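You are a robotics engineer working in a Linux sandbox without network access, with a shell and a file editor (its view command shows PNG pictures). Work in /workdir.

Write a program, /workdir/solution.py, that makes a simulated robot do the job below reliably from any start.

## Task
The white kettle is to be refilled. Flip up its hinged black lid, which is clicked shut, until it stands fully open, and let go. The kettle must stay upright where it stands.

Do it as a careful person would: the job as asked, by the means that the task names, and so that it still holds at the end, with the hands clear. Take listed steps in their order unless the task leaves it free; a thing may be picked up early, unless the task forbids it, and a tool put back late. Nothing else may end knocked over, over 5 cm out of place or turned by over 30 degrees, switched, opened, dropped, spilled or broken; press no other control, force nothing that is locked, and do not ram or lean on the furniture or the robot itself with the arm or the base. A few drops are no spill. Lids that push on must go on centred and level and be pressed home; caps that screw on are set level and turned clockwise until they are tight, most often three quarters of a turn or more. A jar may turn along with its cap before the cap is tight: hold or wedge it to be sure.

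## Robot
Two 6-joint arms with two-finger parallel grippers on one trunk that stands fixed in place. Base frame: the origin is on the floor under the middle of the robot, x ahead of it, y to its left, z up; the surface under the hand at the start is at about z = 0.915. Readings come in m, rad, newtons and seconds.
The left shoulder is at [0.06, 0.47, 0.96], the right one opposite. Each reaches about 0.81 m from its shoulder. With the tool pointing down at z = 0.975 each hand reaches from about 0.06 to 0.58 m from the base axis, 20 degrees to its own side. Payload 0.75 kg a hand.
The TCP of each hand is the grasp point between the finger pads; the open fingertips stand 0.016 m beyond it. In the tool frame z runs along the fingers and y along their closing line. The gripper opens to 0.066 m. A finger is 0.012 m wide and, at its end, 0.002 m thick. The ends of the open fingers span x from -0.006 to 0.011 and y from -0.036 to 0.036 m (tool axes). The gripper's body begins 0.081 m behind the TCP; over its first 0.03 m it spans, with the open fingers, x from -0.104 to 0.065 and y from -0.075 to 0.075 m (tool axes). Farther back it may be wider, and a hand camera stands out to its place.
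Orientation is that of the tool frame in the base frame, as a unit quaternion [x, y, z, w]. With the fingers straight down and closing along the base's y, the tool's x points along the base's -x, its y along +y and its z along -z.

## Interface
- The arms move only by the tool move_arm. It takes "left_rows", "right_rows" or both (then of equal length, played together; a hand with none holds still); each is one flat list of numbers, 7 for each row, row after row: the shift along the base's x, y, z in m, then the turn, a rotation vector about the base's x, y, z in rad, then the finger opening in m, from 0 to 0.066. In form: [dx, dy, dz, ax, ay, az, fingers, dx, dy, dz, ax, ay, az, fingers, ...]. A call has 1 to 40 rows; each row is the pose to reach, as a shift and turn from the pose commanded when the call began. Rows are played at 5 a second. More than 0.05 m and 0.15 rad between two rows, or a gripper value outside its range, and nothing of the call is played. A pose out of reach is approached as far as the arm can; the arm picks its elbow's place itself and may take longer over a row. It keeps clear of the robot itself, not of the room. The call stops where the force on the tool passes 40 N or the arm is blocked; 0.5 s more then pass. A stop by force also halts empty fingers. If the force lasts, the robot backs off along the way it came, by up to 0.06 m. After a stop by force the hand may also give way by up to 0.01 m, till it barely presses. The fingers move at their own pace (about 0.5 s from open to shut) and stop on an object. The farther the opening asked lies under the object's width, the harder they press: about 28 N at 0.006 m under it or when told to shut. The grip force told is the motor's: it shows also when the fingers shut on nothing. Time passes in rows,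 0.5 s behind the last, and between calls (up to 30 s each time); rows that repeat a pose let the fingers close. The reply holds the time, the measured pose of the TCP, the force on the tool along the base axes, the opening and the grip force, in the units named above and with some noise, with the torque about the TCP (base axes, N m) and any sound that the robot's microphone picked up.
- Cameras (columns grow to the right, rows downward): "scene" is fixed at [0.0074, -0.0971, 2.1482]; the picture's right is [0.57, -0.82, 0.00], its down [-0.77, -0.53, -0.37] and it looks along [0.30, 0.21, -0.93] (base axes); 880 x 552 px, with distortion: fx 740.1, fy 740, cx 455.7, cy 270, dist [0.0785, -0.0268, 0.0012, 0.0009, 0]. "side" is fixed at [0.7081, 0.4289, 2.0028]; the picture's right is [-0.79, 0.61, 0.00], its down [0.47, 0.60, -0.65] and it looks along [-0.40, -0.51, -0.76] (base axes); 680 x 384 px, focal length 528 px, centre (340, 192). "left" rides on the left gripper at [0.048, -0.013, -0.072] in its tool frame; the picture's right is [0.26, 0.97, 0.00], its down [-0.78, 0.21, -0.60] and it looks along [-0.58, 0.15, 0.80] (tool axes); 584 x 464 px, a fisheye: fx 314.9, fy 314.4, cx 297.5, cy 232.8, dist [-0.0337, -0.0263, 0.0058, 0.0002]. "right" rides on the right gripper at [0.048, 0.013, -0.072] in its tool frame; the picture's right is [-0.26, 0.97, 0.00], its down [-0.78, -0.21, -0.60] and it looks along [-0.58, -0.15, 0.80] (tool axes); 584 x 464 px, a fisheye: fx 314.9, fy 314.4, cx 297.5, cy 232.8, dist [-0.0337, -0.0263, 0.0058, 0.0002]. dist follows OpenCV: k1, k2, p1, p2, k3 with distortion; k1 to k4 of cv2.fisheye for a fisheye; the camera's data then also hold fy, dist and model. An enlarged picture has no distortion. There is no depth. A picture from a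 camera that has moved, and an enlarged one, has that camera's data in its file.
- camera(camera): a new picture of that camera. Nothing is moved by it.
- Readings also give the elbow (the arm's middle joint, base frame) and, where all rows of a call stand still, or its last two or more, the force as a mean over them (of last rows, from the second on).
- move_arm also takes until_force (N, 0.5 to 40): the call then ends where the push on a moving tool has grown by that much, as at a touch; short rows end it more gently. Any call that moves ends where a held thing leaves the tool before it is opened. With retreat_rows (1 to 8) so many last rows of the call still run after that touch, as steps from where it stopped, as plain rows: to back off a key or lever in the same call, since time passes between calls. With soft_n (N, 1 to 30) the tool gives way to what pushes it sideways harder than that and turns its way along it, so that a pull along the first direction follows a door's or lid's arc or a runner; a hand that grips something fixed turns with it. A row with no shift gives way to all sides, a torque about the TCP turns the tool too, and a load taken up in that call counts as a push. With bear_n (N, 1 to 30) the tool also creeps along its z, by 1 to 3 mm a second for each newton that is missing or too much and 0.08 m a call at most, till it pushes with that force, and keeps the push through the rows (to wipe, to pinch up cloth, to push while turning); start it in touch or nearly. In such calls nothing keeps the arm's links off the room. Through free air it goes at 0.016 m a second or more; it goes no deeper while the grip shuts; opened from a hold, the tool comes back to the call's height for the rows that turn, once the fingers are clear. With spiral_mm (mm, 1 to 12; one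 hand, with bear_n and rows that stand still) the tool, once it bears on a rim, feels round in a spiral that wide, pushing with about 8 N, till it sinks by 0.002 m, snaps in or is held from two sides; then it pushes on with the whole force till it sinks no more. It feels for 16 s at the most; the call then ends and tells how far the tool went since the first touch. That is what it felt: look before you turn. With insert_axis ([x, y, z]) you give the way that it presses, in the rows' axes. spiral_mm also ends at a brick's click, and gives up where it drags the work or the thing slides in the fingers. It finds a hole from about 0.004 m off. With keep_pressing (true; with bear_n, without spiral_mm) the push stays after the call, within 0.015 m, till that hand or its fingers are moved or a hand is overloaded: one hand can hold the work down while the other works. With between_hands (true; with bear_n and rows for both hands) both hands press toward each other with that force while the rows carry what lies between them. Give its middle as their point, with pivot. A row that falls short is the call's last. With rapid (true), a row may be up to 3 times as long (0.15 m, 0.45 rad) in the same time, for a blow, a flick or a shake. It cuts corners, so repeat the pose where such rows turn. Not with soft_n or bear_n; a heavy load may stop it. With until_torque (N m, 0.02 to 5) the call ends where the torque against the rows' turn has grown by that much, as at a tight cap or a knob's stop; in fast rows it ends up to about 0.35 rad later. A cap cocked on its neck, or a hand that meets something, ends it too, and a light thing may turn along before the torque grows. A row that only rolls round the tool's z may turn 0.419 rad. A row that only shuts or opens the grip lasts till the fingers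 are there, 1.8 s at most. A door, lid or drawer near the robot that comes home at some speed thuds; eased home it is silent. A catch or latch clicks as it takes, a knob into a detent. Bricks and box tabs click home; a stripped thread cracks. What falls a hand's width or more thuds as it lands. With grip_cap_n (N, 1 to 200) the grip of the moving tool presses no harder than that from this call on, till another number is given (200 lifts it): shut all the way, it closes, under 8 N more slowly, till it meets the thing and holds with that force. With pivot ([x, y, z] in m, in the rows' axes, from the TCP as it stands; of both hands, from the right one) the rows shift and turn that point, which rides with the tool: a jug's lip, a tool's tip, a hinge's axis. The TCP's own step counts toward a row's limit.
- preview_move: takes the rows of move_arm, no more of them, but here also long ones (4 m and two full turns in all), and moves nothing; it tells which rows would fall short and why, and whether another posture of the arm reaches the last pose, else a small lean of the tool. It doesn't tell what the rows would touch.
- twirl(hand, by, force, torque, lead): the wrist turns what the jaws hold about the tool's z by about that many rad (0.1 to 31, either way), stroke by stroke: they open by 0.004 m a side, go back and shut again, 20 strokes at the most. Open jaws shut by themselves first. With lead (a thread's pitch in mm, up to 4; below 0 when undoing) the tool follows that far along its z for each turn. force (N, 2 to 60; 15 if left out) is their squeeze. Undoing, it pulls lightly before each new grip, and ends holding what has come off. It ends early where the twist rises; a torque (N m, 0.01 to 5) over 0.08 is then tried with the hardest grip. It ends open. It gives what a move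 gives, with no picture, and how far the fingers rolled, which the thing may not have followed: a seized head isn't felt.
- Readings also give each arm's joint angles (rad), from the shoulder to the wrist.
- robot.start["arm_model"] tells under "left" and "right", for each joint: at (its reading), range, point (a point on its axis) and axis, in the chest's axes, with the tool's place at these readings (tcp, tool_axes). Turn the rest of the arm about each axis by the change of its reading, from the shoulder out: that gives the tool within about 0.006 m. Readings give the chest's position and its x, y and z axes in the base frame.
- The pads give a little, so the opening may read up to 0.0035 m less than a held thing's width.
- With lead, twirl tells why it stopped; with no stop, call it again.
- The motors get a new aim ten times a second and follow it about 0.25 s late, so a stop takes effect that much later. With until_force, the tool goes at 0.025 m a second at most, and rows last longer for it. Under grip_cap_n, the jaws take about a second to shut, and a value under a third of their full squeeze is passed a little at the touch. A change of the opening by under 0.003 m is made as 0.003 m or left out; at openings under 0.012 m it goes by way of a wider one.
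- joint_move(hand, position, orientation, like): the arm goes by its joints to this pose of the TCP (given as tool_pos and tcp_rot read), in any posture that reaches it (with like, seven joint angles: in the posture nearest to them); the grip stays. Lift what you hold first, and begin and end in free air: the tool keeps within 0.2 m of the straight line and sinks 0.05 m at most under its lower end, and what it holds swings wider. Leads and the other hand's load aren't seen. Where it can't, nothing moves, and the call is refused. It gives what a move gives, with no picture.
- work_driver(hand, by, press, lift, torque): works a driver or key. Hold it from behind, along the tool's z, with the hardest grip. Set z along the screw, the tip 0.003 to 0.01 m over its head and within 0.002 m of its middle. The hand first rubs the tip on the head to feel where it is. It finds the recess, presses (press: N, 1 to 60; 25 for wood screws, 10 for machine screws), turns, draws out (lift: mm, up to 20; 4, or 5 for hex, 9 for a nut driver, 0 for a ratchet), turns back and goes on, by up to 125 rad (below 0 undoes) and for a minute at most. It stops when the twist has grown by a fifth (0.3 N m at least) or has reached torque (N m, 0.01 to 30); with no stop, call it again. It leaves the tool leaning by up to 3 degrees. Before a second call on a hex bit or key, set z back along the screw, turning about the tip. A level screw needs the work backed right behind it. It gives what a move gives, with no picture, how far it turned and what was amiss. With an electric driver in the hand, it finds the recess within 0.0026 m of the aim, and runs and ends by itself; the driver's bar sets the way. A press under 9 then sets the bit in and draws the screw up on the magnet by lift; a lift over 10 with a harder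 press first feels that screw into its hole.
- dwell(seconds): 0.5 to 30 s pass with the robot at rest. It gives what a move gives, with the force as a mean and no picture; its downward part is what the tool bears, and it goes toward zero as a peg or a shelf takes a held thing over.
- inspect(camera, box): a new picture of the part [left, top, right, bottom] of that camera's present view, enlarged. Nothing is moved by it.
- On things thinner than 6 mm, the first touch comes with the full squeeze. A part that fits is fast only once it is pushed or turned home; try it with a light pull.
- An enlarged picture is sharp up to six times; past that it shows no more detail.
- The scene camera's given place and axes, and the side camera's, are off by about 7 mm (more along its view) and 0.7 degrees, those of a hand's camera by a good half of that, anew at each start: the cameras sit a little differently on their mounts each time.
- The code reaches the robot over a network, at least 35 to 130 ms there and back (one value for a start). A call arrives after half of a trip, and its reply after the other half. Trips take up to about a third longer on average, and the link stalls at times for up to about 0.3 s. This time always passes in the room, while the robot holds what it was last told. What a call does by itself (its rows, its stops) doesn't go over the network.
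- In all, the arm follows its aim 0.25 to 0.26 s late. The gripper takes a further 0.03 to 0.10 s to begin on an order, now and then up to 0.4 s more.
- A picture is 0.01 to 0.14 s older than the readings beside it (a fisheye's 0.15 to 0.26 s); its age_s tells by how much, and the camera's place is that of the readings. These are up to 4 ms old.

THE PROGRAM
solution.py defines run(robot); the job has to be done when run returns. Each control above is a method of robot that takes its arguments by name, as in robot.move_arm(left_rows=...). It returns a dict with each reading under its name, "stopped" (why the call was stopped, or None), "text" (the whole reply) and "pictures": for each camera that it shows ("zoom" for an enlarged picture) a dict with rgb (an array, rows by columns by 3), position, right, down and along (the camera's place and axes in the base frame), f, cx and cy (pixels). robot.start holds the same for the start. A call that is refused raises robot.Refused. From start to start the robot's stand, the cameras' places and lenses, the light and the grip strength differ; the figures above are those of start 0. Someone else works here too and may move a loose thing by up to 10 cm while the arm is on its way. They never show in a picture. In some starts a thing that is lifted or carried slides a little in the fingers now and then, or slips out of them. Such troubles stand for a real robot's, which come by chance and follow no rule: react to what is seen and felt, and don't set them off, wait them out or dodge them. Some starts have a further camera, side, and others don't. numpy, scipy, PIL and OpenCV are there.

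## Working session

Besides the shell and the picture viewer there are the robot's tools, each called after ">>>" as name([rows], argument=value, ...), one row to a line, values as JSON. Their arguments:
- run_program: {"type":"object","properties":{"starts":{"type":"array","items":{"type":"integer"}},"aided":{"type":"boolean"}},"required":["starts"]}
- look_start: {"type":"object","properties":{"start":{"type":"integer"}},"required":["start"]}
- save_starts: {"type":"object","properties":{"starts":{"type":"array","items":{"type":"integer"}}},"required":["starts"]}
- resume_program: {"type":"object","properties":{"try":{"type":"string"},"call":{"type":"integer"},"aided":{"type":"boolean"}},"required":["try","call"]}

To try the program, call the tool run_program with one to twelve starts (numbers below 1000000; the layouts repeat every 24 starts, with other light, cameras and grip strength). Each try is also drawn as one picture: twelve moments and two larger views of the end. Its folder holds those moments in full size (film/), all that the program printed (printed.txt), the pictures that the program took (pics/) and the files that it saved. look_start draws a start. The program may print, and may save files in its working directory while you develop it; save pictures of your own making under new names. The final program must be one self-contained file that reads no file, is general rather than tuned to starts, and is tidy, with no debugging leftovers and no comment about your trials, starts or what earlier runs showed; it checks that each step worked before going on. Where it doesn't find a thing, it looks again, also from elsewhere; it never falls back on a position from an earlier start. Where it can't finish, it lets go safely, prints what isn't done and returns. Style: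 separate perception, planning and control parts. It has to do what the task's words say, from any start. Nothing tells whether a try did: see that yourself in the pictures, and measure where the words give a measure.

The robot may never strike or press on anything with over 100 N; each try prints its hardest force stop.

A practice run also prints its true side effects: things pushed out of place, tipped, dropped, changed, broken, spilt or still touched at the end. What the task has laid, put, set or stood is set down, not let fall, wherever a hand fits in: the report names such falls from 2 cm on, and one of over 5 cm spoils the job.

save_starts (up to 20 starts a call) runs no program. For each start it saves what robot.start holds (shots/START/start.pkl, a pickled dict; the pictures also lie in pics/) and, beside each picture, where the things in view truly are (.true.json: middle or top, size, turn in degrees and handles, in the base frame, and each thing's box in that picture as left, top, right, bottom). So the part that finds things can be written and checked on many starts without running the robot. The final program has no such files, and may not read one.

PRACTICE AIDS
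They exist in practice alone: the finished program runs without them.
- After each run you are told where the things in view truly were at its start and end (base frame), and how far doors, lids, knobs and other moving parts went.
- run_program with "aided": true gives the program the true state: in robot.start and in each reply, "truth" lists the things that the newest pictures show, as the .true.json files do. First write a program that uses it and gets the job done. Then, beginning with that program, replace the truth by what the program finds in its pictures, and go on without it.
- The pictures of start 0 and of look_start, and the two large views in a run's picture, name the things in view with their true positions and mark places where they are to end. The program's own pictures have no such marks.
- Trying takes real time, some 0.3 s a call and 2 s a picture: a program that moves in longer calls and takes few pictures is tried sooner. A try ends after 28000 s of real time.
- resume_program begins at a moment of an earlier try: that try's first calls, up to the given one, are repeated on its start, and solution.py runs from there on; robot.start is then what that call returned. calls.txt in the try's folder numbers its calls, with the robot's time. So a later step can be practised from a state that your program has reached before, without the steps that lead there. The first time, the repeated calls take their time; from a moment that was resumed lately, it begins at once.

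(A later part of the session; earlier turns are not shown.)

```bash
cd /workdir && cat dev/src/c_vision.py
```

```text
# ================================================================================================
# Perception: pictures and model fitting
# ================================================================================================

MIN_SUPPORT = 0.5
MIN_FINGER_SUPPORT = 0.58
SHAPE_ERROR = 0.25 * MM
IMAGE_CIRCLE = 0.93  # a fisheye's picture is black beyond this many focal lengths from its centre


class View:
    """A picture with its camera model, and a mask of where it doesn't show the room."""

    def __init__(self, picture, shift=0.0):
        self.rgb = picture["rgb"]
        self.size = np.array(self.rgb.shape[1::-1])
        axes = np.array([picture["right"], picture["down"], picture["along"]], float).T
        self.camera = Pose(np.array(picture["position"], float) + shift, axes)
        self.focal = np.array([picture["f"], picture.get("fy", picture["f"])], float)
        self.centre = np.array([picture["cx"], picture["cy"]], float)
        self.fisheye = picture.get("model") == "fisheye"
        self.dist = np.array(picture.get("dist", np.zeros(5)), float)
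        rows, columns = np.indices(self.rgb.shape[:2])
        off_centre = np.hypot(columns - self.centre[0], rows - self.centre[1]) / self.focal[0]
        self.hidden = self.fisheye & (off_centre > IMAGE_CIRCLE)

    @cached_property
    def colour(self):
        """The smoothed logarithm of the picture, in which contrast doesn't depend on the light."""
        return cv2.GaussianBlur(np.log(self.rgb.astype(np.float32) + 25), (0, 0), 0.8)

    @cached_property
    def whiteness(self):
        return self.colour.min(axis=2)

    def project(self, points):
        local = self.camera.to_local(points)
        if self.fisheye:
            radius = np.linalg.norm(local[..., :2], axis=-1, keepdims=True) + 1e-12
            angle = np.arctan2(radius, local[..., 2:])
            flat = local[..., :2] / radius * angle * np.polyval([*self.dist[::-1], 1], angle ** 2)
        else:
            k1, k2, p1, p2, k3 = self.dist
            flat = local[..., :2] / local[..., 2:]
            square = np.sum(flat ** 2, axis=-1, keepdims=True)
            skew = 2 * (flat @ [p2, p1])[..., None]
            flat = flat * (np.polyval([k3, k2, k1, 1], square) + skew) + square * [p2, p1]
        return flat * self.focal + self.centre

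    def rays(self, pixels):
        """Unit vectors through the pixels, found by inverting the projection."""
        flat = (pixels - self.centre) / self.focal
        for _ in range(6):
            radius = np.linalg.norm(flat, axis=-1, keepdims=True) + 1e-12
            depth = radius / np.tan(radius) if self.fisheye else np.ones_like(radius)
            rays = unit(np.concatenate([flat, depth], axis=-1)) @ self.camera.R.T
            flat = flat + (pixels - self.project(self.camera.p + rays)) / self.focal
        return rays

    def shows(self, point):
        ahead = unit(self.camera.to_local(point))[2] > 0.5
        return ahead and np.all(np.abs(self.project(point) - self.size / 2) < self.size / 2)

    def paint(self, model):
        """Images of the model's part labels and of their distances from the camera."""
        faces, labels = model.faces()
        sight = faces.mean(axis=1) - self.camera.p
        distance = np.linalg.norm(sight, axis=1)
        normals = np.cross(faces[:, 2] - faces[:, 0], faces[:, 3] - faces[:, 1])
        seen = np.flatnonzero((np.sum(normals * sight, axis=1) < 0)
                              & (sight @ self.camera.R[:, 2] > 0.2 * distance))
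        seen = seen[np.argsort(-distance[seen])]
        index = np.full(self.hidden.shape, -1, np.int32)
        for face, corners in zip(seen, np.round(self.project(faces[seen]) * 16).astype(np.int32)):
            cv2.fillConvexPoly(index, corners, int(face), cv2.LINE_8, shift=4)
        return np.append(labels, BACKGROUND).astype(np.uint8)[index], np.append(distance, 9)[index]

    def hide(self, model, margin):
        covered = (self.paint(model)[0] != BACKGROUND).astype(np.uint8)
        self.hidden |= cv2.dilate(covered, np.ones((2 * margin + 1,) * 2, np.uint8)) > 0


@dataclass(frozen=True)
class Outline:
    """Points on the borders between a model's parts, as a view should show them."""
    pixels: np.ndarray
    normals: np.ndarray
    points: np.ndarray
    labels: np.ndarray
    contrast: np.ndarray  # +1 where it is brighter outside, -1 where darker, 0 where unknown


def trace_outline(view, model):
    parts, distance = view.paint(model)
    pixels, normals = [np.empty((0, 2))], [np.empty((0, 2))]
    for label in range(FOOT, FINGER + 1):
        region = (parts == label).astype(np.uint8)
        for border in cv2.findContours(region, cv2.RETR_LIST, cv2.CHAIN_APPROX_NONE)[0]:
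            border = border[:, 0].astype(float)
            along = np.roll(border, -3, axis=0) - np.roll(border, 3, axis=0)
            smooth = (np.roll(border, 1, axis=0) + border + np.roll(border, -1, axis=0)) / 3
            inside = np.all((smooth > 4) & (smooth < view.size - 5), axis=1)
            keep = np.flatnonzero(inside & (np.linalg.norm(along, axis=1) > 5))[::3]
            pixels.append(smooth[keep])
            normals.append(unit(along[keep])[:, ::-1] * [-1, 1])
    pixels, normals = np.vstack(pixels), np.vstack(normals)
    inner, outer = (tuple(np.round(pixels + reach * normals).astype(int).T[::-1])
                    for reach in (-0.5, 1.6))
    own = (parts[inner] != parts[outer]) & (distance[inner] < distance[outer]) & ~view.hidden[inner]
    contrast = np.sign(BRIGHTNESS_RANK[parts[outer]] - BRIGHTNESS_RANK[parts[inner]])
    points = view.camera.p + view.rays(pixels) * distance[inner][:, None]
    return Outline(pixels[own], normals[own], points[own], parts[inner][own], contrast[own])


def find_edges(view, outline, reach):
    """Offsets along each outline normal, and how clearly (0 to 1) the picture has an edge there."""
    steps = np.arange(-reach - 2, reach + 3)
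    across = outline.pixels[:, None] + steps[:, None] * outline.normals[:, None]
    along = (outline.normals[:, ::-1] * [1, -1])[:, None]
    profile = np.mean([cv2.remap(view.colour, (across + side * along).astype(np.float32), None,
                                 cv2.INTER_LINEAR, borderMode=cv2.BORDER_REPLICATE)
                       for side in (-2, 0, 2)], axis=0)
    change = profile[:, 2:] - profile[:, :-2]
    contrast = outline.contrast[:, None]
    strength = np.linalg.norm(change, axis=2) / np.sqrt(3) * (contrast * change.mean(axis=2) >= 0)
    before, here, after = strength[:, :-2], strength[:, 1:-1], strength[:, 2:]
    peak = (here > before) & (here >= after)
    offsets = steps[2:-2] + peak * (after - before) / np.maximum(2 * here - before - after, 1e-9) / 2
    clear = np.where(contrast == 0, 0.12, 0.3)
    return offsets, peak * here ** 2 / (here ** 2 + clear ** 2)


@dataclass(frozen=True)
class Fit:
    model: object
    labels: np.ndarray
    matched: np.ndarray  # for each outline point, 0 to 1: whether an edge was found on it

    def support(self, *labels):
        """The share of the outline of these parts (or of all) that the picture bears out."""
        chosen = self.matched[np.isin(self.labels, labels)] if labels else self.matched
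        return chosen.sum() / (len(chosen) + 5)

    def score(self):
        """Grows with each outline point that is borne out, and falls with each that is not."""
        return np.sum(self.matched - 0.4)


def fit_model(view, model, spread, doubt):
    """Pulls the model's outline onto the picture's edges.

    spread is how far each part of the model's step may be off, doubt the same in pixels.
    """
    stiffness = np.diag(1 / np.square(spread))
    total = np.zeros(len(spread))
    for blur in [*np.geomspace(doubt, 1.2, int(2 + 3 * np.log(doubt))), 1.2]:
        outline = trace_outline(view, model)
        if len(outline.pixels) < 20:
            return Fit(model, outline.labels, np.zeros(len(outline.labels)))
        scale = view.focal[0] / np.linalg.norm(outline.points - view.camera.p, axis=1)
        leeway = np.hypot(blur, scale * SHAPE_ERROR)
        offsets, clarity = find_edges(view, outline, int(2.5 * leeway.max() + 2))
        motion = np.stack([view.project(outline.points + 1e-5 * axis) - view.project(outline.points)
                           for axis in (X, Y, Z)], axis=1) / 1e-5
        jacobian = model.sensitivity(outline.points, outline.labels,
                                     np.sum(motion * outline.normals[:, None], axis=2))
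        step = np.zeros(len(spread))
        for _ in range(5):
            misses = (offsets - (jacobian @ step)[:, None]) / leeway[:, None]
            likely = clarity * np.exp(-0.5 * misses ** 2)
            evidence = likely.sum(axis=1)
            wanted = np.sum(likely * offsets, axis=1) / (evidence + 1e-9)
            matched = evidence / (evidence + 0.25)
            weighted = jacobian.T * matched / (6 * leeway ** 2 + 6)
            step = np.linalg.solve(weighted @ jacobian + stiffness,
                                   weighted @ wanted - stiffness @ total)
        model, total = model.stepped(step), total + step
    return Fit(model, outline.labels, matched)


def match_template(view, kettle, reach):
    """Slides the kettle's light and dark pattern over the picture, up to reach from its place.

    Returns the best correlation and the kettle swung about the camera to where that was.
    """
    parts = view.paint(kettle)[0]
    scale = view.focal[0] / np.linalg.norm(kettle.top - view.camera.p)
    shrink = max(1, int(scale * 2.5 * MM))
    rim = np.ones((int(scale * 0.02) | 1,) * 2, np.uint8)
    mask = cv2.dilate((parts != BACKGROUND).astype(np.uint8), rim)
    left, top, width, height = cv2.boundingRect(mask)
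    if not np.any(parts == BODY):
        return 0.0, kettle
    margin = int(scale * reach / shrink + 1) * shrink
    whiteness = np.pad(view.whiteness, margin, mode="edge")
    area = whiteness[top:top + height + 2 * margin, left:left + width + 2 * margin]
    box = np.s_[top:top + height, left:left + width]
    area, pattern, mask = (cv2.blur(image.astype(np.float32), (shrink + 1,) * 2)[::shrink, ::shrink]
                           for image in (area, BRIGHTNESS_RANK[parts[box]], mask[box]))
    scores = cv2.matchTemplate(area, pattern, cv2.TM_CCOEFF_NORMED, mask=mask.round())
    scores = np.nan_to_num(scores, posinf=0, neginf=0)
    offset = np.array(np.unravel_index(scores.argmax(), scores.shape)[::-1]) * shrink - margin
    middle = kettle.body.to_world(RIM_CENTRE * 0.7)
    swing = np.cross(unit(middle - view.camera.p), view.rays(view.project(middle) + offset))
    return scores.max(), replace(kettle, body=kettle.body.turned(swing, view.camera.p))


def all_round(kettle, count):
    """The kettle turned about its own axis, in count equal steps."""
    axis = kettle.body.R[:, 2]
    return [replace(kettle, body=kettle.body.turned(angle * axis, kettle.top))
            for angle in np.arange(count) * 2 * np.pi / count]


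def fit_kettle(view, guess, shift, turn, lid=1e-4):
    """Fits the kettle from a guess that may be off by about this shift, turn and lid angle."""
    scale = view.focal[0] / np.linalg.norm(guess.top - view.camera.p)
    doubt = np.clip(scale * (shift + 0.05 * (turn + lid)) / 2.5, 2, 25)
    return fit_model(view, guess, [shift] * 3 + [turn] * 3 + [lid], doubt)


def best_of(fits):
    return max(fits, key=Fit.score, default=None)


def refit_kettle(view, guess, shift, turn):
    """Fits the kettle from a close view, in which a small shift moves the outline far."""
    across = view.camera.R[:, :2] * 0.7 * shift
    bodies = (guess.body.shifted(across @ offset) for offset in product((-1, 0, 1), repeat=2))
    return best_of(fit_kettle(view, replace(guess, body=body), shift, turn) for body in bodies)


def fit_any_lid(view, guess, shift, turn):
    """Fits a kettle whose body is about known and whose lid may stand at any angle."""
    return best_of(fit_kettle(view, replace(guess, lid_angle=angle), shift, turn, 4 * DEG)
                   for angle in np.linspace(0, LID_OPEN, 10))


def search_kettle(view, guesses, reach):
    """The kettle, if it is within reach of any of the guesses, at any yaw and lid angle."""
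    matches = [match_template(view, turned, reach) for guess in guesses if view.shows(guess.top)
               for turned in all_round(guess, 4)]
    places = []
    for correlation, kettle in sorted(matches, key=lambda match: -match[0]):
        if correlation > 0.4 and all(np.linalg.norm(kettle.top - k.top) > 0.05 for k in places):
            places.append(kettle)
    rough = best_of(fit_kettle(view, kettle, 0.02, 6 * DEG) for kettle in places[:6])
    if rough is None:
        return None
    turned = best_of(fit_kettle(view, kettle, 0.01, 10 * DEG) for kettle in all_round(rough.model, 16))
    fit = fit_any_lid(view, turned.model, 0.01, 4 * DEG)
    return fit.model if fit.support() > MIN_SUPPORT else None


def find_fingers(view, fingers):
    """The fingers where the picture shows them, or None; they need a light background."""
    across = view.camera.R[:, :2] * 0.004
    fit = best_of(fit_model(view, fingers.stepped(across @ offset), [0.004] * 3, 8)
                  for offset in product((-1, 0, 1), repeat=2))
    return fit.model if fit.support() > MIN_FINGER_SUPPORT else None
```

```bash
cd /workdir && cat dev/src/d_plan.py dev/src/e_control.py
```

```text
# ================================================================================================
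# Planning
# ================================================================================================

PAD = np.array([0.002, 0.0, 0.006])  # where the knob is to lie in the tool frame
FINGERTIP = np.array([0.007, 0.0, 0.016])  # its lower corner, in the tool frame
IN_SPOUT = np.array([0.003, -0.053, 0.191])  # where that corner is to lie in the kettle's frame
WRIST = np.array([0.0, 0.0, -0.2])
EASY_STRETCH = 0.53  # from shoulder to wrist; beyond it, joint friction reads as a large force
VIEWING_STRETCH = 0.555
MAX_STRETCH = 0.595
HAND_BOXES = np.array([[(-104, -75, -200), (65, 75, -81)],  # gripper body
                       [(30, -28, -81), (63, 28, -70)],  # camera
                       [(-31, -65, -81), (28, 65, -38)]]) * MM  # roots of the open fingers


def tool_pose(readings, side):
    return Pose(np.array(readings[f"{side}_tool_pos"]),
                Rotation.from_quat(readings[f"{side}_tcp_rot"]).as_matrix())


class Kinematics:
    """One arm's joint model, and its camera's pose in the tool frame."""

    def __init__(self, start, side):
        model, chest = start["arm_model"][side], np.array(start["chest position"])
        self.used = np.flatnonzero(np.linalg.norm(model["axis"], axis=1))
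        self.rest = np.array(model["at"])[self.used]
        self.limits = np.array(model["range"])[self.used].T
        self.points = np.array(model["point"])[self.used] + chest
        self.axes = unit(np.array(model["axis"])[self.used])
        self.tool = Pose(model["tcp"] + chest,
                         Rotation.from_matrix(np.transpose(model["tool_axes"])).as_matrix())
        self.shoulder = self.points[1]
        self.mount = tool_pose(start, side).inverse() @ View(start["pictures"][side]).camera

    def forward(self, joints):
        """The tool's pose and its Jacobian."""
        link, points, axes = Pose(np.zeros(3), np.eye(3)), [], []
        turns = rotation(self.axes * (joints - self.rest)[:, None])
        for point, axis, turn in zip(self.points, self.axes, turns):
            points.append(link.to_world(point))
            axes.append(link.R @ axis)
            link = link @ Pose(point - turn @ point, turn)
        tool = link @ self.tool
        return tool, np.hstack([np.cross(axes, tool.p - points), axes]).T

    def inverse(self, pose, joints):
        """The joint angles nearest to the given ones that come closest to the pose."""
        for _ in range(60):
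            tool, jacobian = self.forward(joints)
            error = np.r_[pose.p - tool.p, turn_between(tool.R, pose.R)]
            if np.linalg.norm(error) < 1e-5:
                break
            step = np.linalg.solve(jacobian.T @ jacobian + 1e-4 * np.eye(6), jacobian.T @ error)
            joints = np.clip(joints + step / max(1, np.abs(step).max() / 0.3), *self.limits)
        return joints

    def stretch(self, pose):
        return np.linalg.norm(pose.to_world(WRIST) - self.shoulder)

    def follows(self, poses):
        """Whether the arm gets through the poses off its limits and with its wrist bent."""
        joints = self.rest
        for pose in poses:
            joints = self.inverse(pose, joints)
            missed = np.linalg.norm(self.forward(joints)[0].p - pose.p) > 0.001
            if missed or np.abs(joints - self.limits).min() < 0.12 or joints[4] < 0.3:
                return False
        return True


@dataclass(frozen=True)
class Grip:
    """A way of holding the knob, in the lid's frame.

    The jaws keep their place on the knob. The hand pivots about their closing line, from one
    pitch with the lid shut to another with it open, which keeps it clear of the kettle.
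    """
    side: str
    azimuth: float
    pitch_shut: float
    pitch_open: float

    def tool(self, kettle, back=0.0):
        """The tool's pose on the knob, or that far back from it."""
        pitch = np.interp(kettle.lid_angle, [0, LID_OPEN], [self.pitch_shut, self.pitch_open])
        axes = kettle.lid.R @ pointing(self.azimuth, pitch)
        return Pose(kettle.knob - axes @ (PAD + back * Z), axes)


def swing_stages(kettle):
    return [replace(kettle, lid_angle=angle) for angle in np.linspace(0, LID_OPEN, 6)]


def clearance(tool, points):
    """The least distance between the points and the hand behind its fingers."""
    local = tool.to_local(points)[:, None]
    outside = np.maximum(HAND_BOXES[:, 0] - local, local - HAND_BOXES[:, 1])
    return np.linalg.norm(np.maximum(outside, 0), axis=2).min()


def plan_grip(kettle, kinematics):
    """The hand and grip that take the lid through its whole swing most easily."""
    stages = swing_stages(kettle)
    surfaces = [stage.faces()[0][::3, 0] for stage in stages]
    options = []
    for side, azimuth, shut, opened in product(kinematics, np.arange(-180, 180, 6) * DEG,
                                               np.arange(22, 43, 4) * DEG,
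                                               np.arange(20, 81, 15) * DEG):
        grip = Grip(side, azimuth, shut, opened)
        if kinematics[side].stretch(grip.tool(stages[0])) > MAX_STRETCH:
            continue
        tools = [grip.tool(stage) for stage in stages]
        stretch = max(map(kinematics[side].stretch, tools))
        if stretch < MAX_STRETCH:
            room = min(map(clearance, tools, surfaces))
            if room > 0.003:
                cost = max(stretch - EASY_STRETCH, 0) + 0.1 * stretch - min(room, 0.015)
                options.append((cost, grip, tools))
    for _, grip, tools in sorted(options, key=lambda option: option[0]):
        if kinematics[grip.side].follows(tools):
            return grip
    raise Setback("the lid is out of reach")


def plan_hold(kettle, kinematics):
    """The pose, in the kettle's frame, in which shut fingers lie across the spout's rim."""
    for azimuth in np.arange(45, 136, 15) * DEG:
        axes = pointing(azimuth, 26 * DEG)
        hold = Pose(IN_SPOUT - axes @ FINGERTIP, axes)
        tool = kettle.body @ hold
        if kinematics.stretch(tool) < MAX_STRETCH and kinematics.follows([tool]):
            return hold
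    return None


def best_viewpoint(kinematics, target, pitch, distances, cost):
    """Of the tool poses of that pitch whose camera looks at the target, the cheapest in reach."""
    options = []
    for azimuth, distance in product(np.arange(-120, 121, 5) * DEG, distances):
        axes = pointing(azimuth, pitch)
        tool = Pose(target - axes @ kinematics.mount.to_world(distance * Z), axes)
        if kinematics.stretch(tool) < VIEWING_STRETCH:
            options.append((cost(tool) + 2 * distance, tool))
    for price, tool in sorted(options, key=lambda option: option[0]):
        if np.isfinite(price) and kinematics.follows([tool]):
            return tool
    raise Setback("no place to look at the kettle from is in reach")


def plan_survey(kinematics):
    """Where a hand's camera sees the middle of the counter from afar."""
    middle = np.array([0.45, 0, COUNTER_Z + 0.1])
    return best_viewpoint(kinematics, middle, 62 * DEG, [0.45], kinematics.stretch)


def plan_backdrops(kettle, kinematics):
    """Poses above and short of the kettle in which the fingers have the wall behind them."""
    for height, pitch in ((0.12, 22 * DEG), (0.2, 12 * DEG), (0.12, 28 * DEG)):
        yield best_viewpoint(kinematics, kettle.top + height * Z, pitch, [0.25], kinematics.stretch)


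def plan_overview(kettle, grip, kinematics):
    """Where the worker sees the whole kettle before it closes in."""
    heading = grip.tool(kettle).R[:, 2]
    return best_viewpoint(kinematics, kettle.top - 0.04 * Z, 60 * DEG, [0.31],
                          lambda tool: -tool.R[:, 2] @ heading)


def plan_watch(kettle, grip, kinematics):
    """Where the watcher sees the lid most nearly side on, and is out of the worker's way."""
    worker = np.vstack([grip.tool(stage).to_world(np.outer([0.5, 0.75, 1], WRIST))
                        for stage in swing_stages(kettle)])

    def cost(tool):
        camera = tool @ kinematics.mount
        hand = tool.to_world(np.outer([0, 0.5, 1], WRIST))
        apart = np.linalg.norm(hand[:, None] - worker, axis=2).min()
        off_sight = np.linalg.norm(camera.to_local(worker)[:, :2], axis=1).min()
        oblique = abs(camera.R[:, 2] @ kettle.body.R[:, 1])
        hampered = max(oblique, 0.4) + 20 * max(0.08 - off_sight, 0) - 0.1 * apart
        return hampered if apart > 0.2 else np.inf

    return best_viewpoint(kinematics, kettle.top - 0.02 * Z, 52 * DEG, [0.31, 0.36, 0.41, 0.46], cost)


# ================================================================================================
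# Control
# ================================================================================================

JAWS_OPEN = 0.066
GRIP_FORCE = 20  # N
JOINT_SLACK = np.array([3, 12, 6, 4, 3, 4]) * 1e-3  # how far a joint's aim leads before it moves
MAX_ROWS = 36


def take_picture(robot, camera, shift=0):
    return View(robot.camera(camera=camera)["pictures"][camera], shift)


class Arm:
    """One arm with its camera. Its moves allow for the sag and friction of the soft joints."""

    def __init__(self, robot, side):
        self.robot, self.side = robot, side
        self.kinematics = Kinematics(robot.start, side)
        self.read(robot.start)
        self.home = self.command = self.pose
        self.opening = JAWS_OPEN
        self.sag = np.zeros(6)  # how far each joint hangs behind its aim in free air
        self.slack = np.zeros(6)  # how much of each joint's slack is taken up, and which way
        self.strained = False
        self.camera_error = None

    def read(self, reply):
        self.pose = tool_pose(reply, self.side)
        self.joints = np.array(reply[f"{self.side}_joint angles"])[self.kinematics.used]
        self.width = reply[f"{self.side}_grip_width"]

    def play(self, commands, **options):
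        """Sends tool poses as they are. Returns whether all of them were played."""
        for first in range(0, len(commands), MAX_ROWS):
            batch = commands[first:first + MAX_ROWS]
            rows = [[*(pose.p - self.command.p), *turn_between(self.command.R, pose.R), self.opening]
                    for pose in batch]
            reply = self.robot.move_arm(**{f"{self.side}_rows": np.ravel(rows).tolist()}, **options)
            self.read(reply)
            self.command = self.pose if reply["stopped"] else batch[-1]
            if reply["stopped"]:
                return False
        return True

    def move(self, *goals, step=0.01):
        """Goes straight from goal to goal, leading each joint by its slack in the way it turns."""
        joints = self.kinematics.inverse(self.pose, self.joints)
        if not self.strained:
            self.sag = self.kinematics.inverse(self.command, joints) - joints - self.slack
        self.strained = False
        commands = []
        for start, goal in zip([self.pose, *goals], goals):
            for pose in start.path_to(goal, step, 0.08):
                before, joints = joints, self.kinematics.inverse(pose, joints)
                self.slack = np.clip(self.slack + 8 * (joints - before), -JOINT_SLACK, JOINT_SLACK)
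                commands.append(self.kinematics.forward(joints + self.sag + self.slack)[0])
        return self.play(commands + commands[-1:])

    def strain(self, shift):
        """Shifts the aim against something that holds the tool; the next move takes that back."""
        self.strained = True
        goal = self.command.shifted(shift)
        return self.play(self.command.path_to(goal, 0.002, np.inf) + [goal])

    def travel(self, goal):
        """A move through free air that has to arrive."""
        for _ in range(3):
            if self.move(goal, step=0.025) and np.linalg.norm(self.pose.p - goal.p) < 0.025:
                return
        raise Setback(f"the {self.side} hand was held up on its way")

    def set_jaws(self, opening):
        self.opening = opening
        self.play([self.command] * 6, grip_cap_n=GRIP_FORCE)

    def look(self):
        """A new picture from the hand's camera, with the fingers masked."""
        known = self.camera_error is not None
        view = take_picture(self.robot, self.side, self.pose.R @ self.camera_error if known else 0)
        view.hide(Fingers(self.pose, self.width), 4 if known else 16)
        return view

    def calibrate_camera(self, poses):
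        """Measures, once, how the camera sits on its mount from where it shows the fingers."""
        if self.camera_error is not None:
            return
        for pose in poses:
            self.travel(pose)
            fingers = find_fingers(take_picture(self.robot, self.side), Fingers(self.pose, self.width))
            if fingers:
                self.camera_error = -self.pose.to_local(fingers.tool.p)
                return
        raise Setback(f"the {self.side} camera does not show its fingers clearly")
```

```bash
cd /workdir && cat dev/src/f_job.py dev/src/z_debug.py; cat dev/lg.sh dev/fits.py
```

```text
# ================================================================================================
# The job
# ================================================================================================

ATTEMPTS = 5
STANDOFF = 0.09
KNOB_TOLERANCE = np.array([0.002, 0.0015, 0.003])  # in the tool frame
HOLD_DEPTH = 0.012  # how far the helper aims below the rim: about a newton for each millimetre
UNLATCHED = 3.5 * DEG
FULLY_OPEN = LID_OPEN - 3 * DEG
UPRIGHT = 12 * DEG  # as a hand's camera sees it, which may itself be turned by several degrees


def views_of_counter(robot, arms):
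    """New pictures from one place after another: the fixed cameras first, then the hands'."""
    for camera in ("scene", "side"):
        if camera in robot.start["pictures"]:
            yield take_picture(robot, camera)
    for arm in arms.values():
        arm.travel(plan_survey(arm.kinematics))
        view = arm.look()
        arm.travel(arm.home)
        yield view


def locate_kettle(robot, arms):
    places = [Kettle.standing(x, y, 0)
              for x, y in product(np.linspace(0.33, 0.63, 3), np.linspace(-0.45, 0.45, 7))]
    for view in views_of_counter(robot, arms):
        kettle = search_kettle(view, places, 0.09)
        if kettle:
            return Kettle.standing(*kettle.top[:2], kettle.yaw, kettle.lid_angle)
    raise Setback("the kettle was not found")


def sight_kettle(arm, pose, expected):
    """Takes the arm to a viewpoint and finds the kettle in its camera, near the expected place."""
    arm.calibrate_camera(plan_backdrops(expected, arm.kinematics))
    arm.travel(pose)
    kettle = search_kettle(arm.look(), [expected], 0.12)
    if kettle is None:
        raise Setback(f"the {arm.side} camera does not show the kettle where it was")
    return kettle


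def track_kettle(arm, expected, shift, turn):
    """The kettle in a new picture from this arm, within about this shift and turn of the last."""
    fit = refit_kettle(arm.look(), expected, shift, turn)
    if fit.support() < MIN_SUPPORT:
        raise Setback(f"the {arm.side} camera lost sight of the kettle")
    return fit.model


class Attempt:
    """One go at the lid.

    The two arms' readings disagree by centimetres, so each has its own estimate of the kettle, and
    only shifts in the kettle's frame pass from the helper to the worker.
    """

    def __init__(self, arms, kettle):
        self.grip = plan_grip(kettle, {side: arm.kinematics for side, arm in arms.items()})
        self.worker = arms[self.grip.side]
        self.helper, = (arm for arm in arms.values() if arm is not self.worker)
        self.overview = plan_overview(kettle, self.grip, self.worker.kinematics)
        self.post = plan_watch(kettle, self.grip, self.helper.kinematics)
        self.hold = plan_hold(kettle, self.helper.kinematics)
        self.at_hand = kettle  # the worker's estimate
        self.seen = kettle  # the helper's latest estimate from its post
        self.rest = kettle  # the same from before the knob was touched
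        self.at_lid = False  # whether the worker's fingers are near the lid
        self.trail = []  # the worker's poses since it took hold of the knob

    def carry_out(self):
        try:
            self.seen = sight_kettle(self.helper, self.post, self.seen)
            if self.seen.lid_angle < FULLY_OPEN:
                self.approach()
                self.take_knob()
                self.unlatch()
                self.swing()
                self.let_go()
            self.confirm()
        finally:
            self.withdraw()

    def watch(self):
        """Renews the helper's estimate from its post."""
        for shift, turn in ((0.004, 1.5 * DEG), (0.015, 5 * DEG)):
            fit = fit_any_lid(self.helper.look(), self.seen, shift, turn)
            if fit.support() > MIN_SUPPORT:
                self.seen = fit.model
                return
        raise Setback(f"the {self.helper.side} camera lost sight of the kettle")

    def check_stance(self):
        self.watch()
        stance = Kettle(self.rest.body.inverse() @ self.seen.body)
        if stance.tilt > 4 * DEG or stance.body.p[2] > 0.008:
            raise Setback("the kettle came up with its lid")
        if np.linalg.norm(stance.body.p) > 0.02:
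            raise Setback("the kettle began to slide")

    def holding(self):
        return abs(self.worker.width - KNOB_WIDTH) < 0.005

    def check_grip(self):
        if not self.holding():
            raise Setback("the knob is not between the fingers")

    def approach(self):
        """Brings the open fingers round the knob, with a new look after each move."""
        worker = self.worker
        self.at_hand = sight_kettle(worker, self.overview, self.at_hand)
        worker.travel(self.grip.tool(self.at_hand, STANDOFF))
        self.at_hand = track_kettle(worker, self.at_hand, 0.015, 3 * DEG)
        self.at_lid = True
        for back in (0.045, 0.015, 0, 0, 0, 0, 0, 0):
            worker.move(self.grip.tool(self.at_hand, back))
            self.at_hand = track_kettle(worker, self.at_hand, 0.005, 1.5 * DEG)
            if np.all(np.abs(worker.pose.to_local(self.at_hand.knob) - PAD) < KNOB_TOLERANCE):
                return
        raise Setback("the fingers did not get round the knob")

    def take_knob(self):
        self.watch()
        self.rest = self.seen
        self.worker.set_jaws(0.0)
        self.check_grip()
        self.trail.append(self.worker.pose)

    def unlatch(self):
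        """Pulls the catch open, which may take more than the kettle weighs."""
        if self.seen.lid_angle > UNLATCHED:
            return
        if self.hold is None:
            self.pull_catch()
        else:
            try:
                self.hold_down()
                self.pull_catch()
            finally:
                self.stand_back()
        self.check_stance()
        if self.seen.lid_angle < UNLATCHED:
            raise Setback("the lid is still shut")

    def hold_down(self):
        """Lays the helper's shut fingers on the spout's rim and bears down on it."""
        helper, above = self.helper, self.hold.shifted(0.022 * Z)
        helper.set_jaws(0.0)
        helper.travel(self.seen.body @ above.backed(0.05))
        kettle = track_kettle(helper, self.seen, 0.015, 3 * DEG)
        for _ in range(5):
            helper.move(kettle.body @ above)
            kettle = track_kettle(helper, kettle, 0.005, 1.5 * DEG)
            if np.linalg.norm((kettle.body.to_local(helper.pose.p) - above.p)[:2]) < 0.003:
                break
        else:
            raise Setback("the fingers did not get over the spout")
        helper.move(kettle.body @ self.hold, step=0.004)
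        helper.strain(-HOLD_DEPTH * Z)
        height = (kettle.body.to_local(helper.pose.p) - self.hold.p)[2]
        print("   rel hold", ((kettle.body.to_local(helper.pose.p) - self.hold.p) * 1e3).round(1))
        if not -0.005 < height < 0.009:
            raise Setback("the fingers did not come to rest on the spout")

    def pull_catch(self):
        """Pulls harder and harder along the knob's arc until the knob comes up."""
        worker, start = self.worker, self.worker.pose
        way = unit(replace(self.at_hand, lid_angle=2 * UNLATCHED).knob - self.at_hand.knob)
        worker.move(start.shifted(0.004 * way), step=0.002)
        for _ in range(20):
            worker.strain(0.003 * way)
            self.check_grip()
            if (worker.pose.p - start.p) @ way > 0.008:
                worker.strained = False
                return
        worker.move(start)
        raise Setback("the catch did not give")

    def stand_back(self):
        """Lifts the helper off the spout and returns it to its post."""
        lifted = self.helper.pose.shifted(0.025 * Z)
        self.helper.move(lifted, lifted.backed(0.05))
        self.helper.set_jaws(JAWS_OPEN)
        self.helper.travel(self.post)

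    def swing(self):
        """Leads the knob along the arc that it has when the kettle stands as it did at rest."""
        for _ in range(16):
            to_go = LID_OPEN - self.seen.lid_angle
            if to_go < 1.5 * DEG:
                break
            lid_angle = self.seen.lid_angle + min(10 * DEG, 0.7 * to_go + 1 * DEG, to_go)
            shift = replace(self.rest, lid_angle=lid_angle).knob - self.seen.knob
            pads = self.worker.pose.to_world(PAD) + self.at_hand.body.R @ self.rest.body.R.T @ shift
            axes = self.grip.tool(replace(self.at_hand, lid_angle=lid_angle)).R
            self.trail.append(self.worker.pose)
            self.worker.move(Pose(pads - axes @ PAD, axes), step=0.004)
            self.check_grip()
            self.check_stance()
        if self.seen.lid_angle < FULLY_OPEN:
            raise Setback("the lid did not come all the way up")

    def let_go(self):
        """Opens the jaws and draws the fingers straight back from the knob."""
        self.worker.set_jaws(0.045)
        self.worker.move(self.worker.pose.backed(STANDOFF))
        self.at_lid = False
        self.worker.set_jaws(JAWS_OPEN)

    def confirm(self):
        self.watch()
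        if self.seen.lid_angle < FULLY_OPEN:
            raise Setback("the lid did not stay fully open")
        if self.seen.tilt > UPRIGHT:
            raise Setback("the kettle does not stand upright")

    def withdraw(self):
        """Lowers the lid if it is still held, lets go, and takes both hands home."""
        if self.at_lid:
            if self.trail and self.holding():
                self.worker.move(*reversed(self.trail), step=0.004)
            self.let_go()
        if np.linalg.norm(self.worker.pose.p - self.worker.home.p) > 0.05:
            self.worker.travel(self.overview)
            self.worker.travel(self.worker.home)
        self.helper.travel(self.helper.home)


def run(robot):
    arms = {side: Arm(robot, side) for side in ("left", "right")}
    for _ in range(ATTEMPTS):
        try:
            Attempt(arms, locate_kettle(robot, arms)).carry_out()
        except (Setback, robot.Refused) as setback:
            print(f"Setback: {setback}.")
        else:
            print("Done: the lid stands fully open, the kettle is upright and the hands are clear.")
            return
    print("Not done: the kettle's lid could not be left standing fully open.")


# ---------------- development wrapper ----------------
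import pickle, time, traceback
_D = dict(n=0, log=[], truth=None, job=None, ims=[], views=[])
def _tr(name):
    for t in _D['truth'] or []:
        if t['name'] == name: return t
def _truth():
    l, k = _tr('kettle lid'), _tr('kettle')
    return 'TRUE lid %s k %s yaw %s tilt %s' % (l and l['now'], k and k['centre'], k and k['yaw'], k and k['tilt']) if l or k else ''
class _Proxy:
    def __init__(s, r): s._r = r; s.start = r.start; s.Refused = r.Refused
    def __getattr__(s, name):
        f = getattr(s._r, name)
        def g(**kw):
            r = f(**kw); _D['n'] += 1
            if r.get('truth'): _D['truth'] = r['truth']
            if name == 'camera': _D['pic'] = r['pictures'][kw['camera']]
            else: _D['last'] = r
            if r['stopped']: print('   STOP', r['stopped'][:150])
            return r
        return g
def _draw(view, model, text):
    im = (255 * (view.rgb / 255.) ** 0.65).astype(np.uint8).copy()
    if model is not None:
        o = trace_outline(view, model)
        if len(o.pixels):
            off, c = find_edges(view, o, 3); ok = (c * (np.abs(off) < 1.6)).max(1) > .3
            for (x, y), k in zip(o.pixels, ok): cv2.circle(im, (int(x + .5), int(y + .5)), 1, (0, 255, 0) if k else (255, 0, 0), -1)
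    if view.fisheye: im = im[::-1, ::-1].copy()
    im = cv2.resize(im, (584, 464)); cv2.putText(im, text, (4, 16), 0, .55, (255, 0, 255), 2)
    cv2.imwrite('fit_%03d.jpg' % _D['n'], im[..., ::-1])
_best_of = best_of
def best_of(fits):
    f = _best_of(fits); _D['fit'] = f; return f
def _wrap(name):
    f = globals()[name]
    def g(view, *a, **k):
        t = time.process_time(); r = f(view, *a, **k); _D['view'] = view
        if name != 'fit_kettle' and name != 'fit_any_lid':
            fit = _D['fit']; _draw(view, fit and fit.model, '%d %s' % (_D['n'], name))
            print(_D['n'], name, 'sup %.2f' % (fit.support() if fit else 0), _ks(r) if isinstance(r, Kettle) else r and (np.round((r.tool.p - a[0].tool.p) @ r.tool.R * 1e3, 1)), '%.1fs' % (time.process_time() - t), _truth())
        return r
    globals()[name] = g
def _ks(k): return 'knob %s rot %s lid %.1f' % (k.knob.round(4), np.round(Rotation.from_matrix(k.body.R).as_rotvec() / DEG, 1), k.lid_angle / DEG)
for _n in ('search_kettle', 'find_fingers', 'fit_kettle', 'fit_any_lid'): _wrap(_n)
def _meth(cls, name, after):
    f = getattr(cls, name)
    def g(s, *a, **k):
        r = None
        try:
            r = f(s, *a, **k); return r
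        finally: after(s, r, *a, **k)
    setattr(cls, name, g)
_track_kettle = track_kettle
def track_kettle(arm, *a):
    try: return _track_kettle(arm, *a)
    finally:
        fit = _D['fit']; k = fit.model; _draw(_D['view'], k, '%d track' % _D['n'])
        print(_D['n'], 'track', arm.side[0], 'sup %.2f knob %.2f' % (fit.support(), fit.support(LID_KNOB)), _ks(k), 'in tool', (arm.pose.to_local(k.knob) * 1e3).round(1), _truth())
        _D['tracks'].append((_D['pic'], k.body.p, k.body.R, k.lid_angle, arm.pose.p, arm.pose.R, arm.camera_error, arm.width))
def _lead(s):
    q = s.kinematics.inverse(s.pose, s.joints); return ((s.kinematics.inverse(s.command, q) - q) * 1e3).round().astype(int)
def _strain(s, r, *a): print(_D['n'], '  strain', s.side[0], s.pose.p.round(4), 'lead', _lead(s), 'F', _D['last'][s.side + '_force'], 'w', s.width, _truth())
def _watch(s, r, *a, **kw):
    fit = _D['fit']; k = fit.model; _draw(_D['view'], k, '%d watch %.1f' % (_D['n'], k.lid_angle / DEG))
    rest = s.rest if s.trail else k; rel = rest.body.inverse() @ k.body
    _D['views'].append((_D['pic'], k.body.p, k.body.R, k.lid_angle, _tr('kettle lid'), _tr('kettle'), s.helper.pose.p, s.helper.pose.R))
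    print(_D['n'], 'watch sup %.2f lid %.2f' % (fit.support(), fit.support(LID)), 'LID %.1f' % (k.lid_angle / DEG), 'foot', (rel.p * 1e3).round(1), 'rot', np.round(Rotation.from_matrix(rel.R).as_rotvec() / DEG, 1), _truth())
def _move(s, r, *a, **k):
    goal = a[-1]
    F = np.array(_D['last'][s.side + '_force'])
    print(_D['n'], '  move', s.side[0], 'err', ((s.pose.p - goal.p) * 1e3).round(1), (turn_between(goal.R, s.pose.R) / DEG).round(1), 'lead', _lead(s), 'F %.0f' % np.linalg.norm(F), 'w', s.width, 'str %.3f' % s.kinematics.stretch(s.pose), 'CLICK' * ('click' in _D['last']['text'].lower()), 'THUD' * ('thud' in _D['last']['text'].lower()))
def _init(s, r, *a):
    if hasattr(s, 'post'): print('plan', s.grip.side, np.round(np.array([s.grip.azimuth, s.grip.pitch_shut, s.grip.pitch_open]) / DEG), 'post', s.post.p.round(2), 'overview', s.overview.p.round(2))
_meth(Attempt, 'watch', _watch); _meth(Arm, 'move', _move); _meth(Arm, 'strain', _strain); _meth(Attempt, '__init__', _init)
_lg = Attempt.let_go
def _let_go(s):
    if s.holding() and len(s.trail) > 3:
        v = s.worker.look(); k = replace(s.at_hand, lid_angle=s.seen.lid_angle); _draw(v, None, 'held')
    _lg(s)
Attempt.let_go = _let_go
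_run = run
_print = print
def print(*a):
    t = ' '.join(map(str, a)); _D['log'].append(t)
    if t.startswith(('Setback', 'Done', 'Not done', 'Traceback', '   STOP')): _print(_D['n'], t)
def run(robot):
    np.set_printoptions(suppress=True, linewidth=250)
    _D['truth'] = robot.start.get('truth'); _D['tracks'] = []
    try: _run(_Proxy(robot))
    except Exception: print(traceback.format_exc())
    pickle.dump(_D['views'], open('views.pkl', 'wb')); pickle.dump(_D['tracks'], open('tracks.pkl', 'wb'))
    open('log.txt', 'w').write('\n'.join(_D['log']) + '\n')
# lg.sh run from to : compact log
sed -E 's/TRUE lid/T/; s/ +/ /g; s/\[ /[/g; s/ \]/]/g; s/ str [0-9.]+//; s/ yaw / y/; s/ tilt / t/; s/watch sup/W/; s/, /,/g' runs/$1/log.txt | awk -v a=$2 -v b=$3 '{n=($1+0>0)?$1+0:n} n>=a && n<=b' | cut -c1-170
import sys,glob,cv2,numpy as np
fs=sorted(glob.glob(sys.argv[1]+'/fit_*.jpg'))
if len(sys.argv)>2: fs=[f for f in fs if int(f[-7:-4]) in map(int,sys.argv[2].split(','))]
ims=[cv2.imread(f) for f in fs];n=4 if len(ims)<=12 else 6
ims+=[ims[0]*0]*(-len(ims)%n)
S=np.vstack([np.hstack(ims[i:i+n]) for i in range(0,len(ims),n)]);k=min(1,2000/S.shape[1])
cv2.imwrite('/workdir/dev/v.png',cv2.resize(S,None,fx=k,fy=k,interpolation=cv2.INTER_AREA))
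```

```bash
cd /workdir && sh dev/lg.sh 019_start7 28 90; ls runs/019_start7
```

```text
28 strain r [0.4405 -0.029 1.1148] lead [-4 15 8 0 18 4] F [4.2,5.7,16.2] w 0.0 T -0.0 k [0.44,0.061,1.013] y90.0 t0
 rel hold [-1.4 2.8 3.1]
29 move l err [0.3 -1.2 -3.9] [0. 0.2 0.1] lead [-7 -33 -17 -7 14 2] F 14 w 0.0228 
30 strain l [0.4346 0.0136 1.1385] lead [-8 -36 -20 -7 14 4] F [0.1,-4.4,-10.7] w 0.0228 T 0.1 k [0.44,0.061,1.013] y90.0 t0
31 strain l [0.4341 0.0143 1.1387] lead [-8 -37 -22 -6 12 4] F [-1.4,-2.3,-13.7] w 0.0228 T 0.1 k [0.439,0.062,1.013] y90.0 t0
32 strain l [0.4334 0.0148 1.1389] lead [-10 -39 -24 -2 8 0] F [-2.6,-1.3,-15.7] w 0.0228 T 0.1 k [0.439,0.063,1.013] y90.0 t0
33 strain l [0.4332 0.0156 1.1393] lead [-9 -42 -25 -4 3 -2] F [-0.4,-2.9,-11.7] w 0.0228 T 0.6 k [0.438,0.063,1.013] y90.0 t0
34 strain l [0.4338 0.0171 1.1453] lead [-8 -37 -25 -2 9 -6] F [-4.8,3.6,-11.4] w 0.0228 T 5.5 k [0.438,0.063,1.013] y90.0 t0
35 strain l [0.4342 0.0179 1.1471] lead [-8 -39 -25 -3 8 -6] F [-3.9,2.4,-12.6] w 0.0226 T 7.0 k [0.438,0.063,1.013] y90.0 t0
36 move r err [1.9 1.9 -4.6] [-0.2 0.1 -0.4] lead [0 -31 -5 10 17 -13] F 17 w 0.0 
38 move r err [-2.4 -0.2 0.7] [0. 0.9 1.3] lead [0 1 -18 8 13 0] F 18 w 0.0655 
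39 W 0.66 lid 0.67 LID 10.9 foot [-1.8 -0.3 -0.8] rot [-0.2 0. 0.7] T 11.1 k [0.438,0.062,1.013] y91.0 t0
40 move l err [-1.2 -0.7 5.4] [-0.1 -1.2 -0.5] lead [-10 -34 -9 4 6 2] F 13 w 0.0211 
41 W 0.63 lid 0.60 LID 24.5 foot [-2.1 -3.8 -0.6] rot [-0.2 0.1 2.8] T 24.8 k [0.437,0.058,1.013] y93.0 t0
42 move l err [-1.1 0.1 0.2] [0.2 0. -0.4] lead [-10 -34 -7 4 4 5] F 11 w 0.0209 
43 W 0.62 lid 0.67 LID 37.6 foot [-1.7 -4.2 -0.2] rot [-0.1 0.3 3.8] T 38.4 k [0.437,0.058,1.013] y94.0 t0
44 move l err [0.1 -1.5 -1.1] [0.2 -0.4 0.2] lead [-15 -34 -9 11 16 6] F 19 w 0.0209 
45 W 0.63 lid 0.69 LID 49.6 foot [-1.3 -3.1 0.7] rot [0.1 0.9 3.2] T 49.4 k [0.439,0.059,1.014] y93.0 t1
46 move l err [1.7 2.9 -0.6] [0.2 0.1 0.1] lead [-8 -24 -10 14 9 4] F 10 w 0.0206 
47 W 0.63 lid 0.68 LID 61.8 foot [1.4 2.4 -0.1] rot [0.3 0.2 -0.2] T 61.4 k [0.442,0.064,1.013] y89.0 t0
48 move l err [3.4 0.7 -0.8] [0.4 -0.1 0.6] lead [-5 -14 -3 24 16 -2] F 3 w 0.0206 
49 W 0.63 lid 0.66 LID 70.9 foot [2.9 3.8 -0.4] rot [0. 0. -2.3] T 70.2 k [0.444,0.065,1.013] y87.0 t0
50 move l err [2.1 1.7 0.5] [-0.4 -0.1 0.3] lead [0 -15 -4 14 15 6] F 4 w 0.0209 
51 W 0.64 lid 0.67 LID 78.9 foot [2.4 4.3 0.3] rot [0.1 -0.4 -2.6] T 78.1 k [0.443,0.065,1.014] y87.0 t1
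52 move l err [1.3 0.8 1.7] [-0.3 -0.2 0.4] lead [1 -13 -5 8 21 9] F 7 w 0.0209 
53 W 0.64 lid 0.67 LID 80.3 foot [2.4 4.2 0.9] rot [0.1 -0.8 -2.8] T 79.4 k [0.443,0.065,1.014] y87.0 t1
54 move l err [1.6 1.4 1.6] [-0.6 0.1 0.4] lead [11 -12 -8 -13 22 22] F 16 w 0.0209 
55 W 0.64 lid 0.68 LID 80.4 foot [2.4 4.3 1.] rot [0.2 -0.9 -2.7] T 79.6 k [0.442,0.065,1.014] y87.0 t1
56 move l err [0.2 1.1 1.8] [-0.1 -0.1 -0.] lead [13 -10 -17 -13 19 20] F 6 w 0.0209 
57 W 0.64 lid 0.68 LID 79.8 foot [2.3 3.8 1.3] rot [-0.1 -1.2 -3.] T 78.7 k [0.442,0.065,1.014] y87.0 t1
58 move l err [0.9 1.2 1.6] [-0.3 0.3 0.3] lead [16 -8 -6 -14 14 8] F 15 w 0.0209 
59 W 0.64 lid 0.67 LID 78.9 foot [2.1 3.6 1.2] rot [-0.2 -1.2 -2.8] T 79.2 k [0.442,0.065,1.014] y87.0 t1
60 move l err [-0.4 0.3 1.5] [-0.2 0. 0.1] lead [10 -5 -20 -21 21 8] F 5 w 0.0209 
61 W 0.64 lid 0.67 LID 79.8 foot [2.1 3.8 1.2] rot [-0.1 -1.1 -2.9] T 79.0 k [0.442,0.065,1.014] y87.0 t1
62 move l err [0.1 0.8 1.7] [-0.2 -0. 0.1] lead [18 -3 -18 -22 14 6] F 6 w 0.0209 
63 W 0.64 lid 0.67 LID 79.5 foot [2.2 3.7 1.4] rot [-0.1 -1.2 -3.] T 78.9 k [0.442,0.065,1.015] y87.0 t1
64 move l err [-0.5 0.5 1.9] [-0. -0.1 0.] lead [18 1 -12 -20 14 4] F 7 w 0.0209 
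65 W 0.64 lid 0.68 LID 78.6 foot [2.4 3.5 1.6] rot [-0.1 -1.4 -3.] T 78.8 k [0.442,0.065,1.015] y87.0 t1
66 move l err [-1.2 -0.5 1.9] [-0.1 -0.2 -0.1] lead [10 3 -5 -14 20 2] F 12 w 0.0209 
67 W 0.64 lid 0.68 LID 78.8 foot [2.2 3.4 1.6] rot [-0.2 -1.4 -3.2] T 78.8 k [0.442,0.065,1.015] y87.0 t1
68 move l err [-1. -0.1 1.7] [-0.3 -0.1 -0.1] lead [10 6 -4 -16 14 4] F 12 w 0.0209 
69 W 0.63 lid 0.68 LID 78.6 foot [2.2 3.4 1.6] rot [-0.1 -1.4 -3.1] T 78.9 k [0.442,0.065,1.015] y87.0 t1
70 move l err [-0.1 0.2 1.4] [-0.2 0. 0.1] lead [10 8 -5 -27 14 11] F 11 w 0.0209 
71 W 0.63 lid 0.67 LID 79.5 foot [2.1 3.8 1.4] rot [-0.2 -1.1 -3.1] T 78.6 k [0.442,0.065,1.014] y87.0 t1
74 move l err [-0.9 -1.8 -1.2] [-0.2 0.1 -0.4] lead [-5 -25 -6 -7 15 -5] F 17 w 0.0449 
76 W 0.68 lid 0.63 LID 2.2 foot [2.1 3.8 0.1] rot [-0.1 -0.5 -2.8] T 2.9 k [0.443,0.065,1.013] y87.0 t0
77 move l err [2. 1. 5.7] [-0.4 -0.3 0.6] lead [6 2 -9 -4 7 1] F 15 w 0.0658 
78 move l err [-2.8 -1.1 0.9] [0.2 -0.1 -0.7] lead [-8 11 -14 0 4 -2] F 16 w 0.0658 
79 move r err [-2.2 0.2 5.9] [0.1 -0.5 0.2] lead [-5 6 -2 -2 -1 -4] F 15 w 0.0655 
Setback: the lid did not stay fully open.
80 search_kettle sup 0.63 knob [0.4273 0.0232 1.1316] rot [0. 0.3 -3.5] lid 7.6 3.4s T 2.9 k None yNone tNone
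plan left [-48. 30. 80.] post [0.23 -0.06 1.15] overview [0.28 0.18 1.16]
81 move r err [-0.3 0.2 -6.4] [-0.4 -0.2 -0.1] lead [-2 5 -22 7 4 -7] F 15 w 0.0655 
82 search_kettle sup 0.68 knob [0.4537 0.0158 1.1411] rot [-3.5 -1.4 -2.8] lid 2.6 2.3s T 2.9 k [0.443,0.065,1.013] y87.0 t0
83 move l err [2.9 1.4 -1.] [-0. 0.2 0.2] lead [10 8 -13 -3 -2 6] F 14 w 0.0658 
84 search_kettle sup 0.66 knob [0.4391 0.0109 1.1388] rot [3.9 -2.7 -6.] lid 4.6 2.3s T 2.9 k [0.443,0.065,1.013] y87.0 t0
85 move l err [-3.9 -2.4 -5.8] [0.1 0.3 -0.3] lead [-6 10 -32 4 10 -2] F 15 w 0.0658 
86 track l sup 0.64 knob 0.64 knob [0.4421 0.0166 1.1382] rot [4.5 -4. -6.5] lid 4.6 in tool [-1.4 11. 91.2] T 2.9 k [0.443,0.065,1.013] y87.0 t0
87 move l err [1.3 -1.7 -0.6] [-0.1 0.5 0.] lead [-4 1 -20 -5 3 -1] F 17 w 0.0658 
88 track l sup 0.68 knob 0.66 knob [0.4397 0.0173 1.1373] rot [5.1 -4.5 -6.] lid 4.6 in tool [4.1 -1.4 47.6] T 2.9 k [0.443,0.065,1.013] y87.0 t0
89 move l err [-0.4 0.9 2.2] [0.2 -0.2 0.] lead [1 4 -17 -5 -4 4] F 15 w 0.0658 
90 track l sup 0.67 knob 0.64 knob [0.4389 0.0166 1.1384] rot [5.5 -4.3 -5.6] lid 4.6 in tool [2.3 -1.4 22.5] T 2.9 k [0.443,0.065,1.013] y87.0 t0
calls.txt
film
film.png
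fit_001.jpg
fit_003.jpg
fit_005.jpg
fit_007.jpg
fit_009.jpg
fit_011.jpg
fit_013.jpg
fit_015.jpg
fit_017.jpg
fit_018.jpg
fit_022.jpg
fit_024.jpg
fit_026.jpg
fit_039.jpg
fit_041.jpg
fit_043.jpg
fit_045.jpg
fit_047.jpg
fit_049.jpg
fit_051.jpg
fit_053.jpg
fit_055.jpg
fit_057.jpg
fit_059.jpg
fit_061.jpg
fit_063.jpg
fit_065.jpg
fit_067.jpg
fit_069.jpg
fit_071.jpg
fit_072.jpg
fit_076.jpg
fit_080.jpg
fit_082.jpg
fit_084.jpg
fit_086.jpg
fit_088.jpg
fit_090.jpg
fit_092.jpg
fit_094.jpg
fit_095.jpg
fit_098.jpg
fit_100.jpg
fit_102.jpg
fit_104.jpg
fit_106.jpg
fit_108.jpg
fit_110.jpg
fit_111.jpg
fit_115.jpg
log.txt
pics
printed.txt
solution.py
tracks.pkl
views.pkl
```

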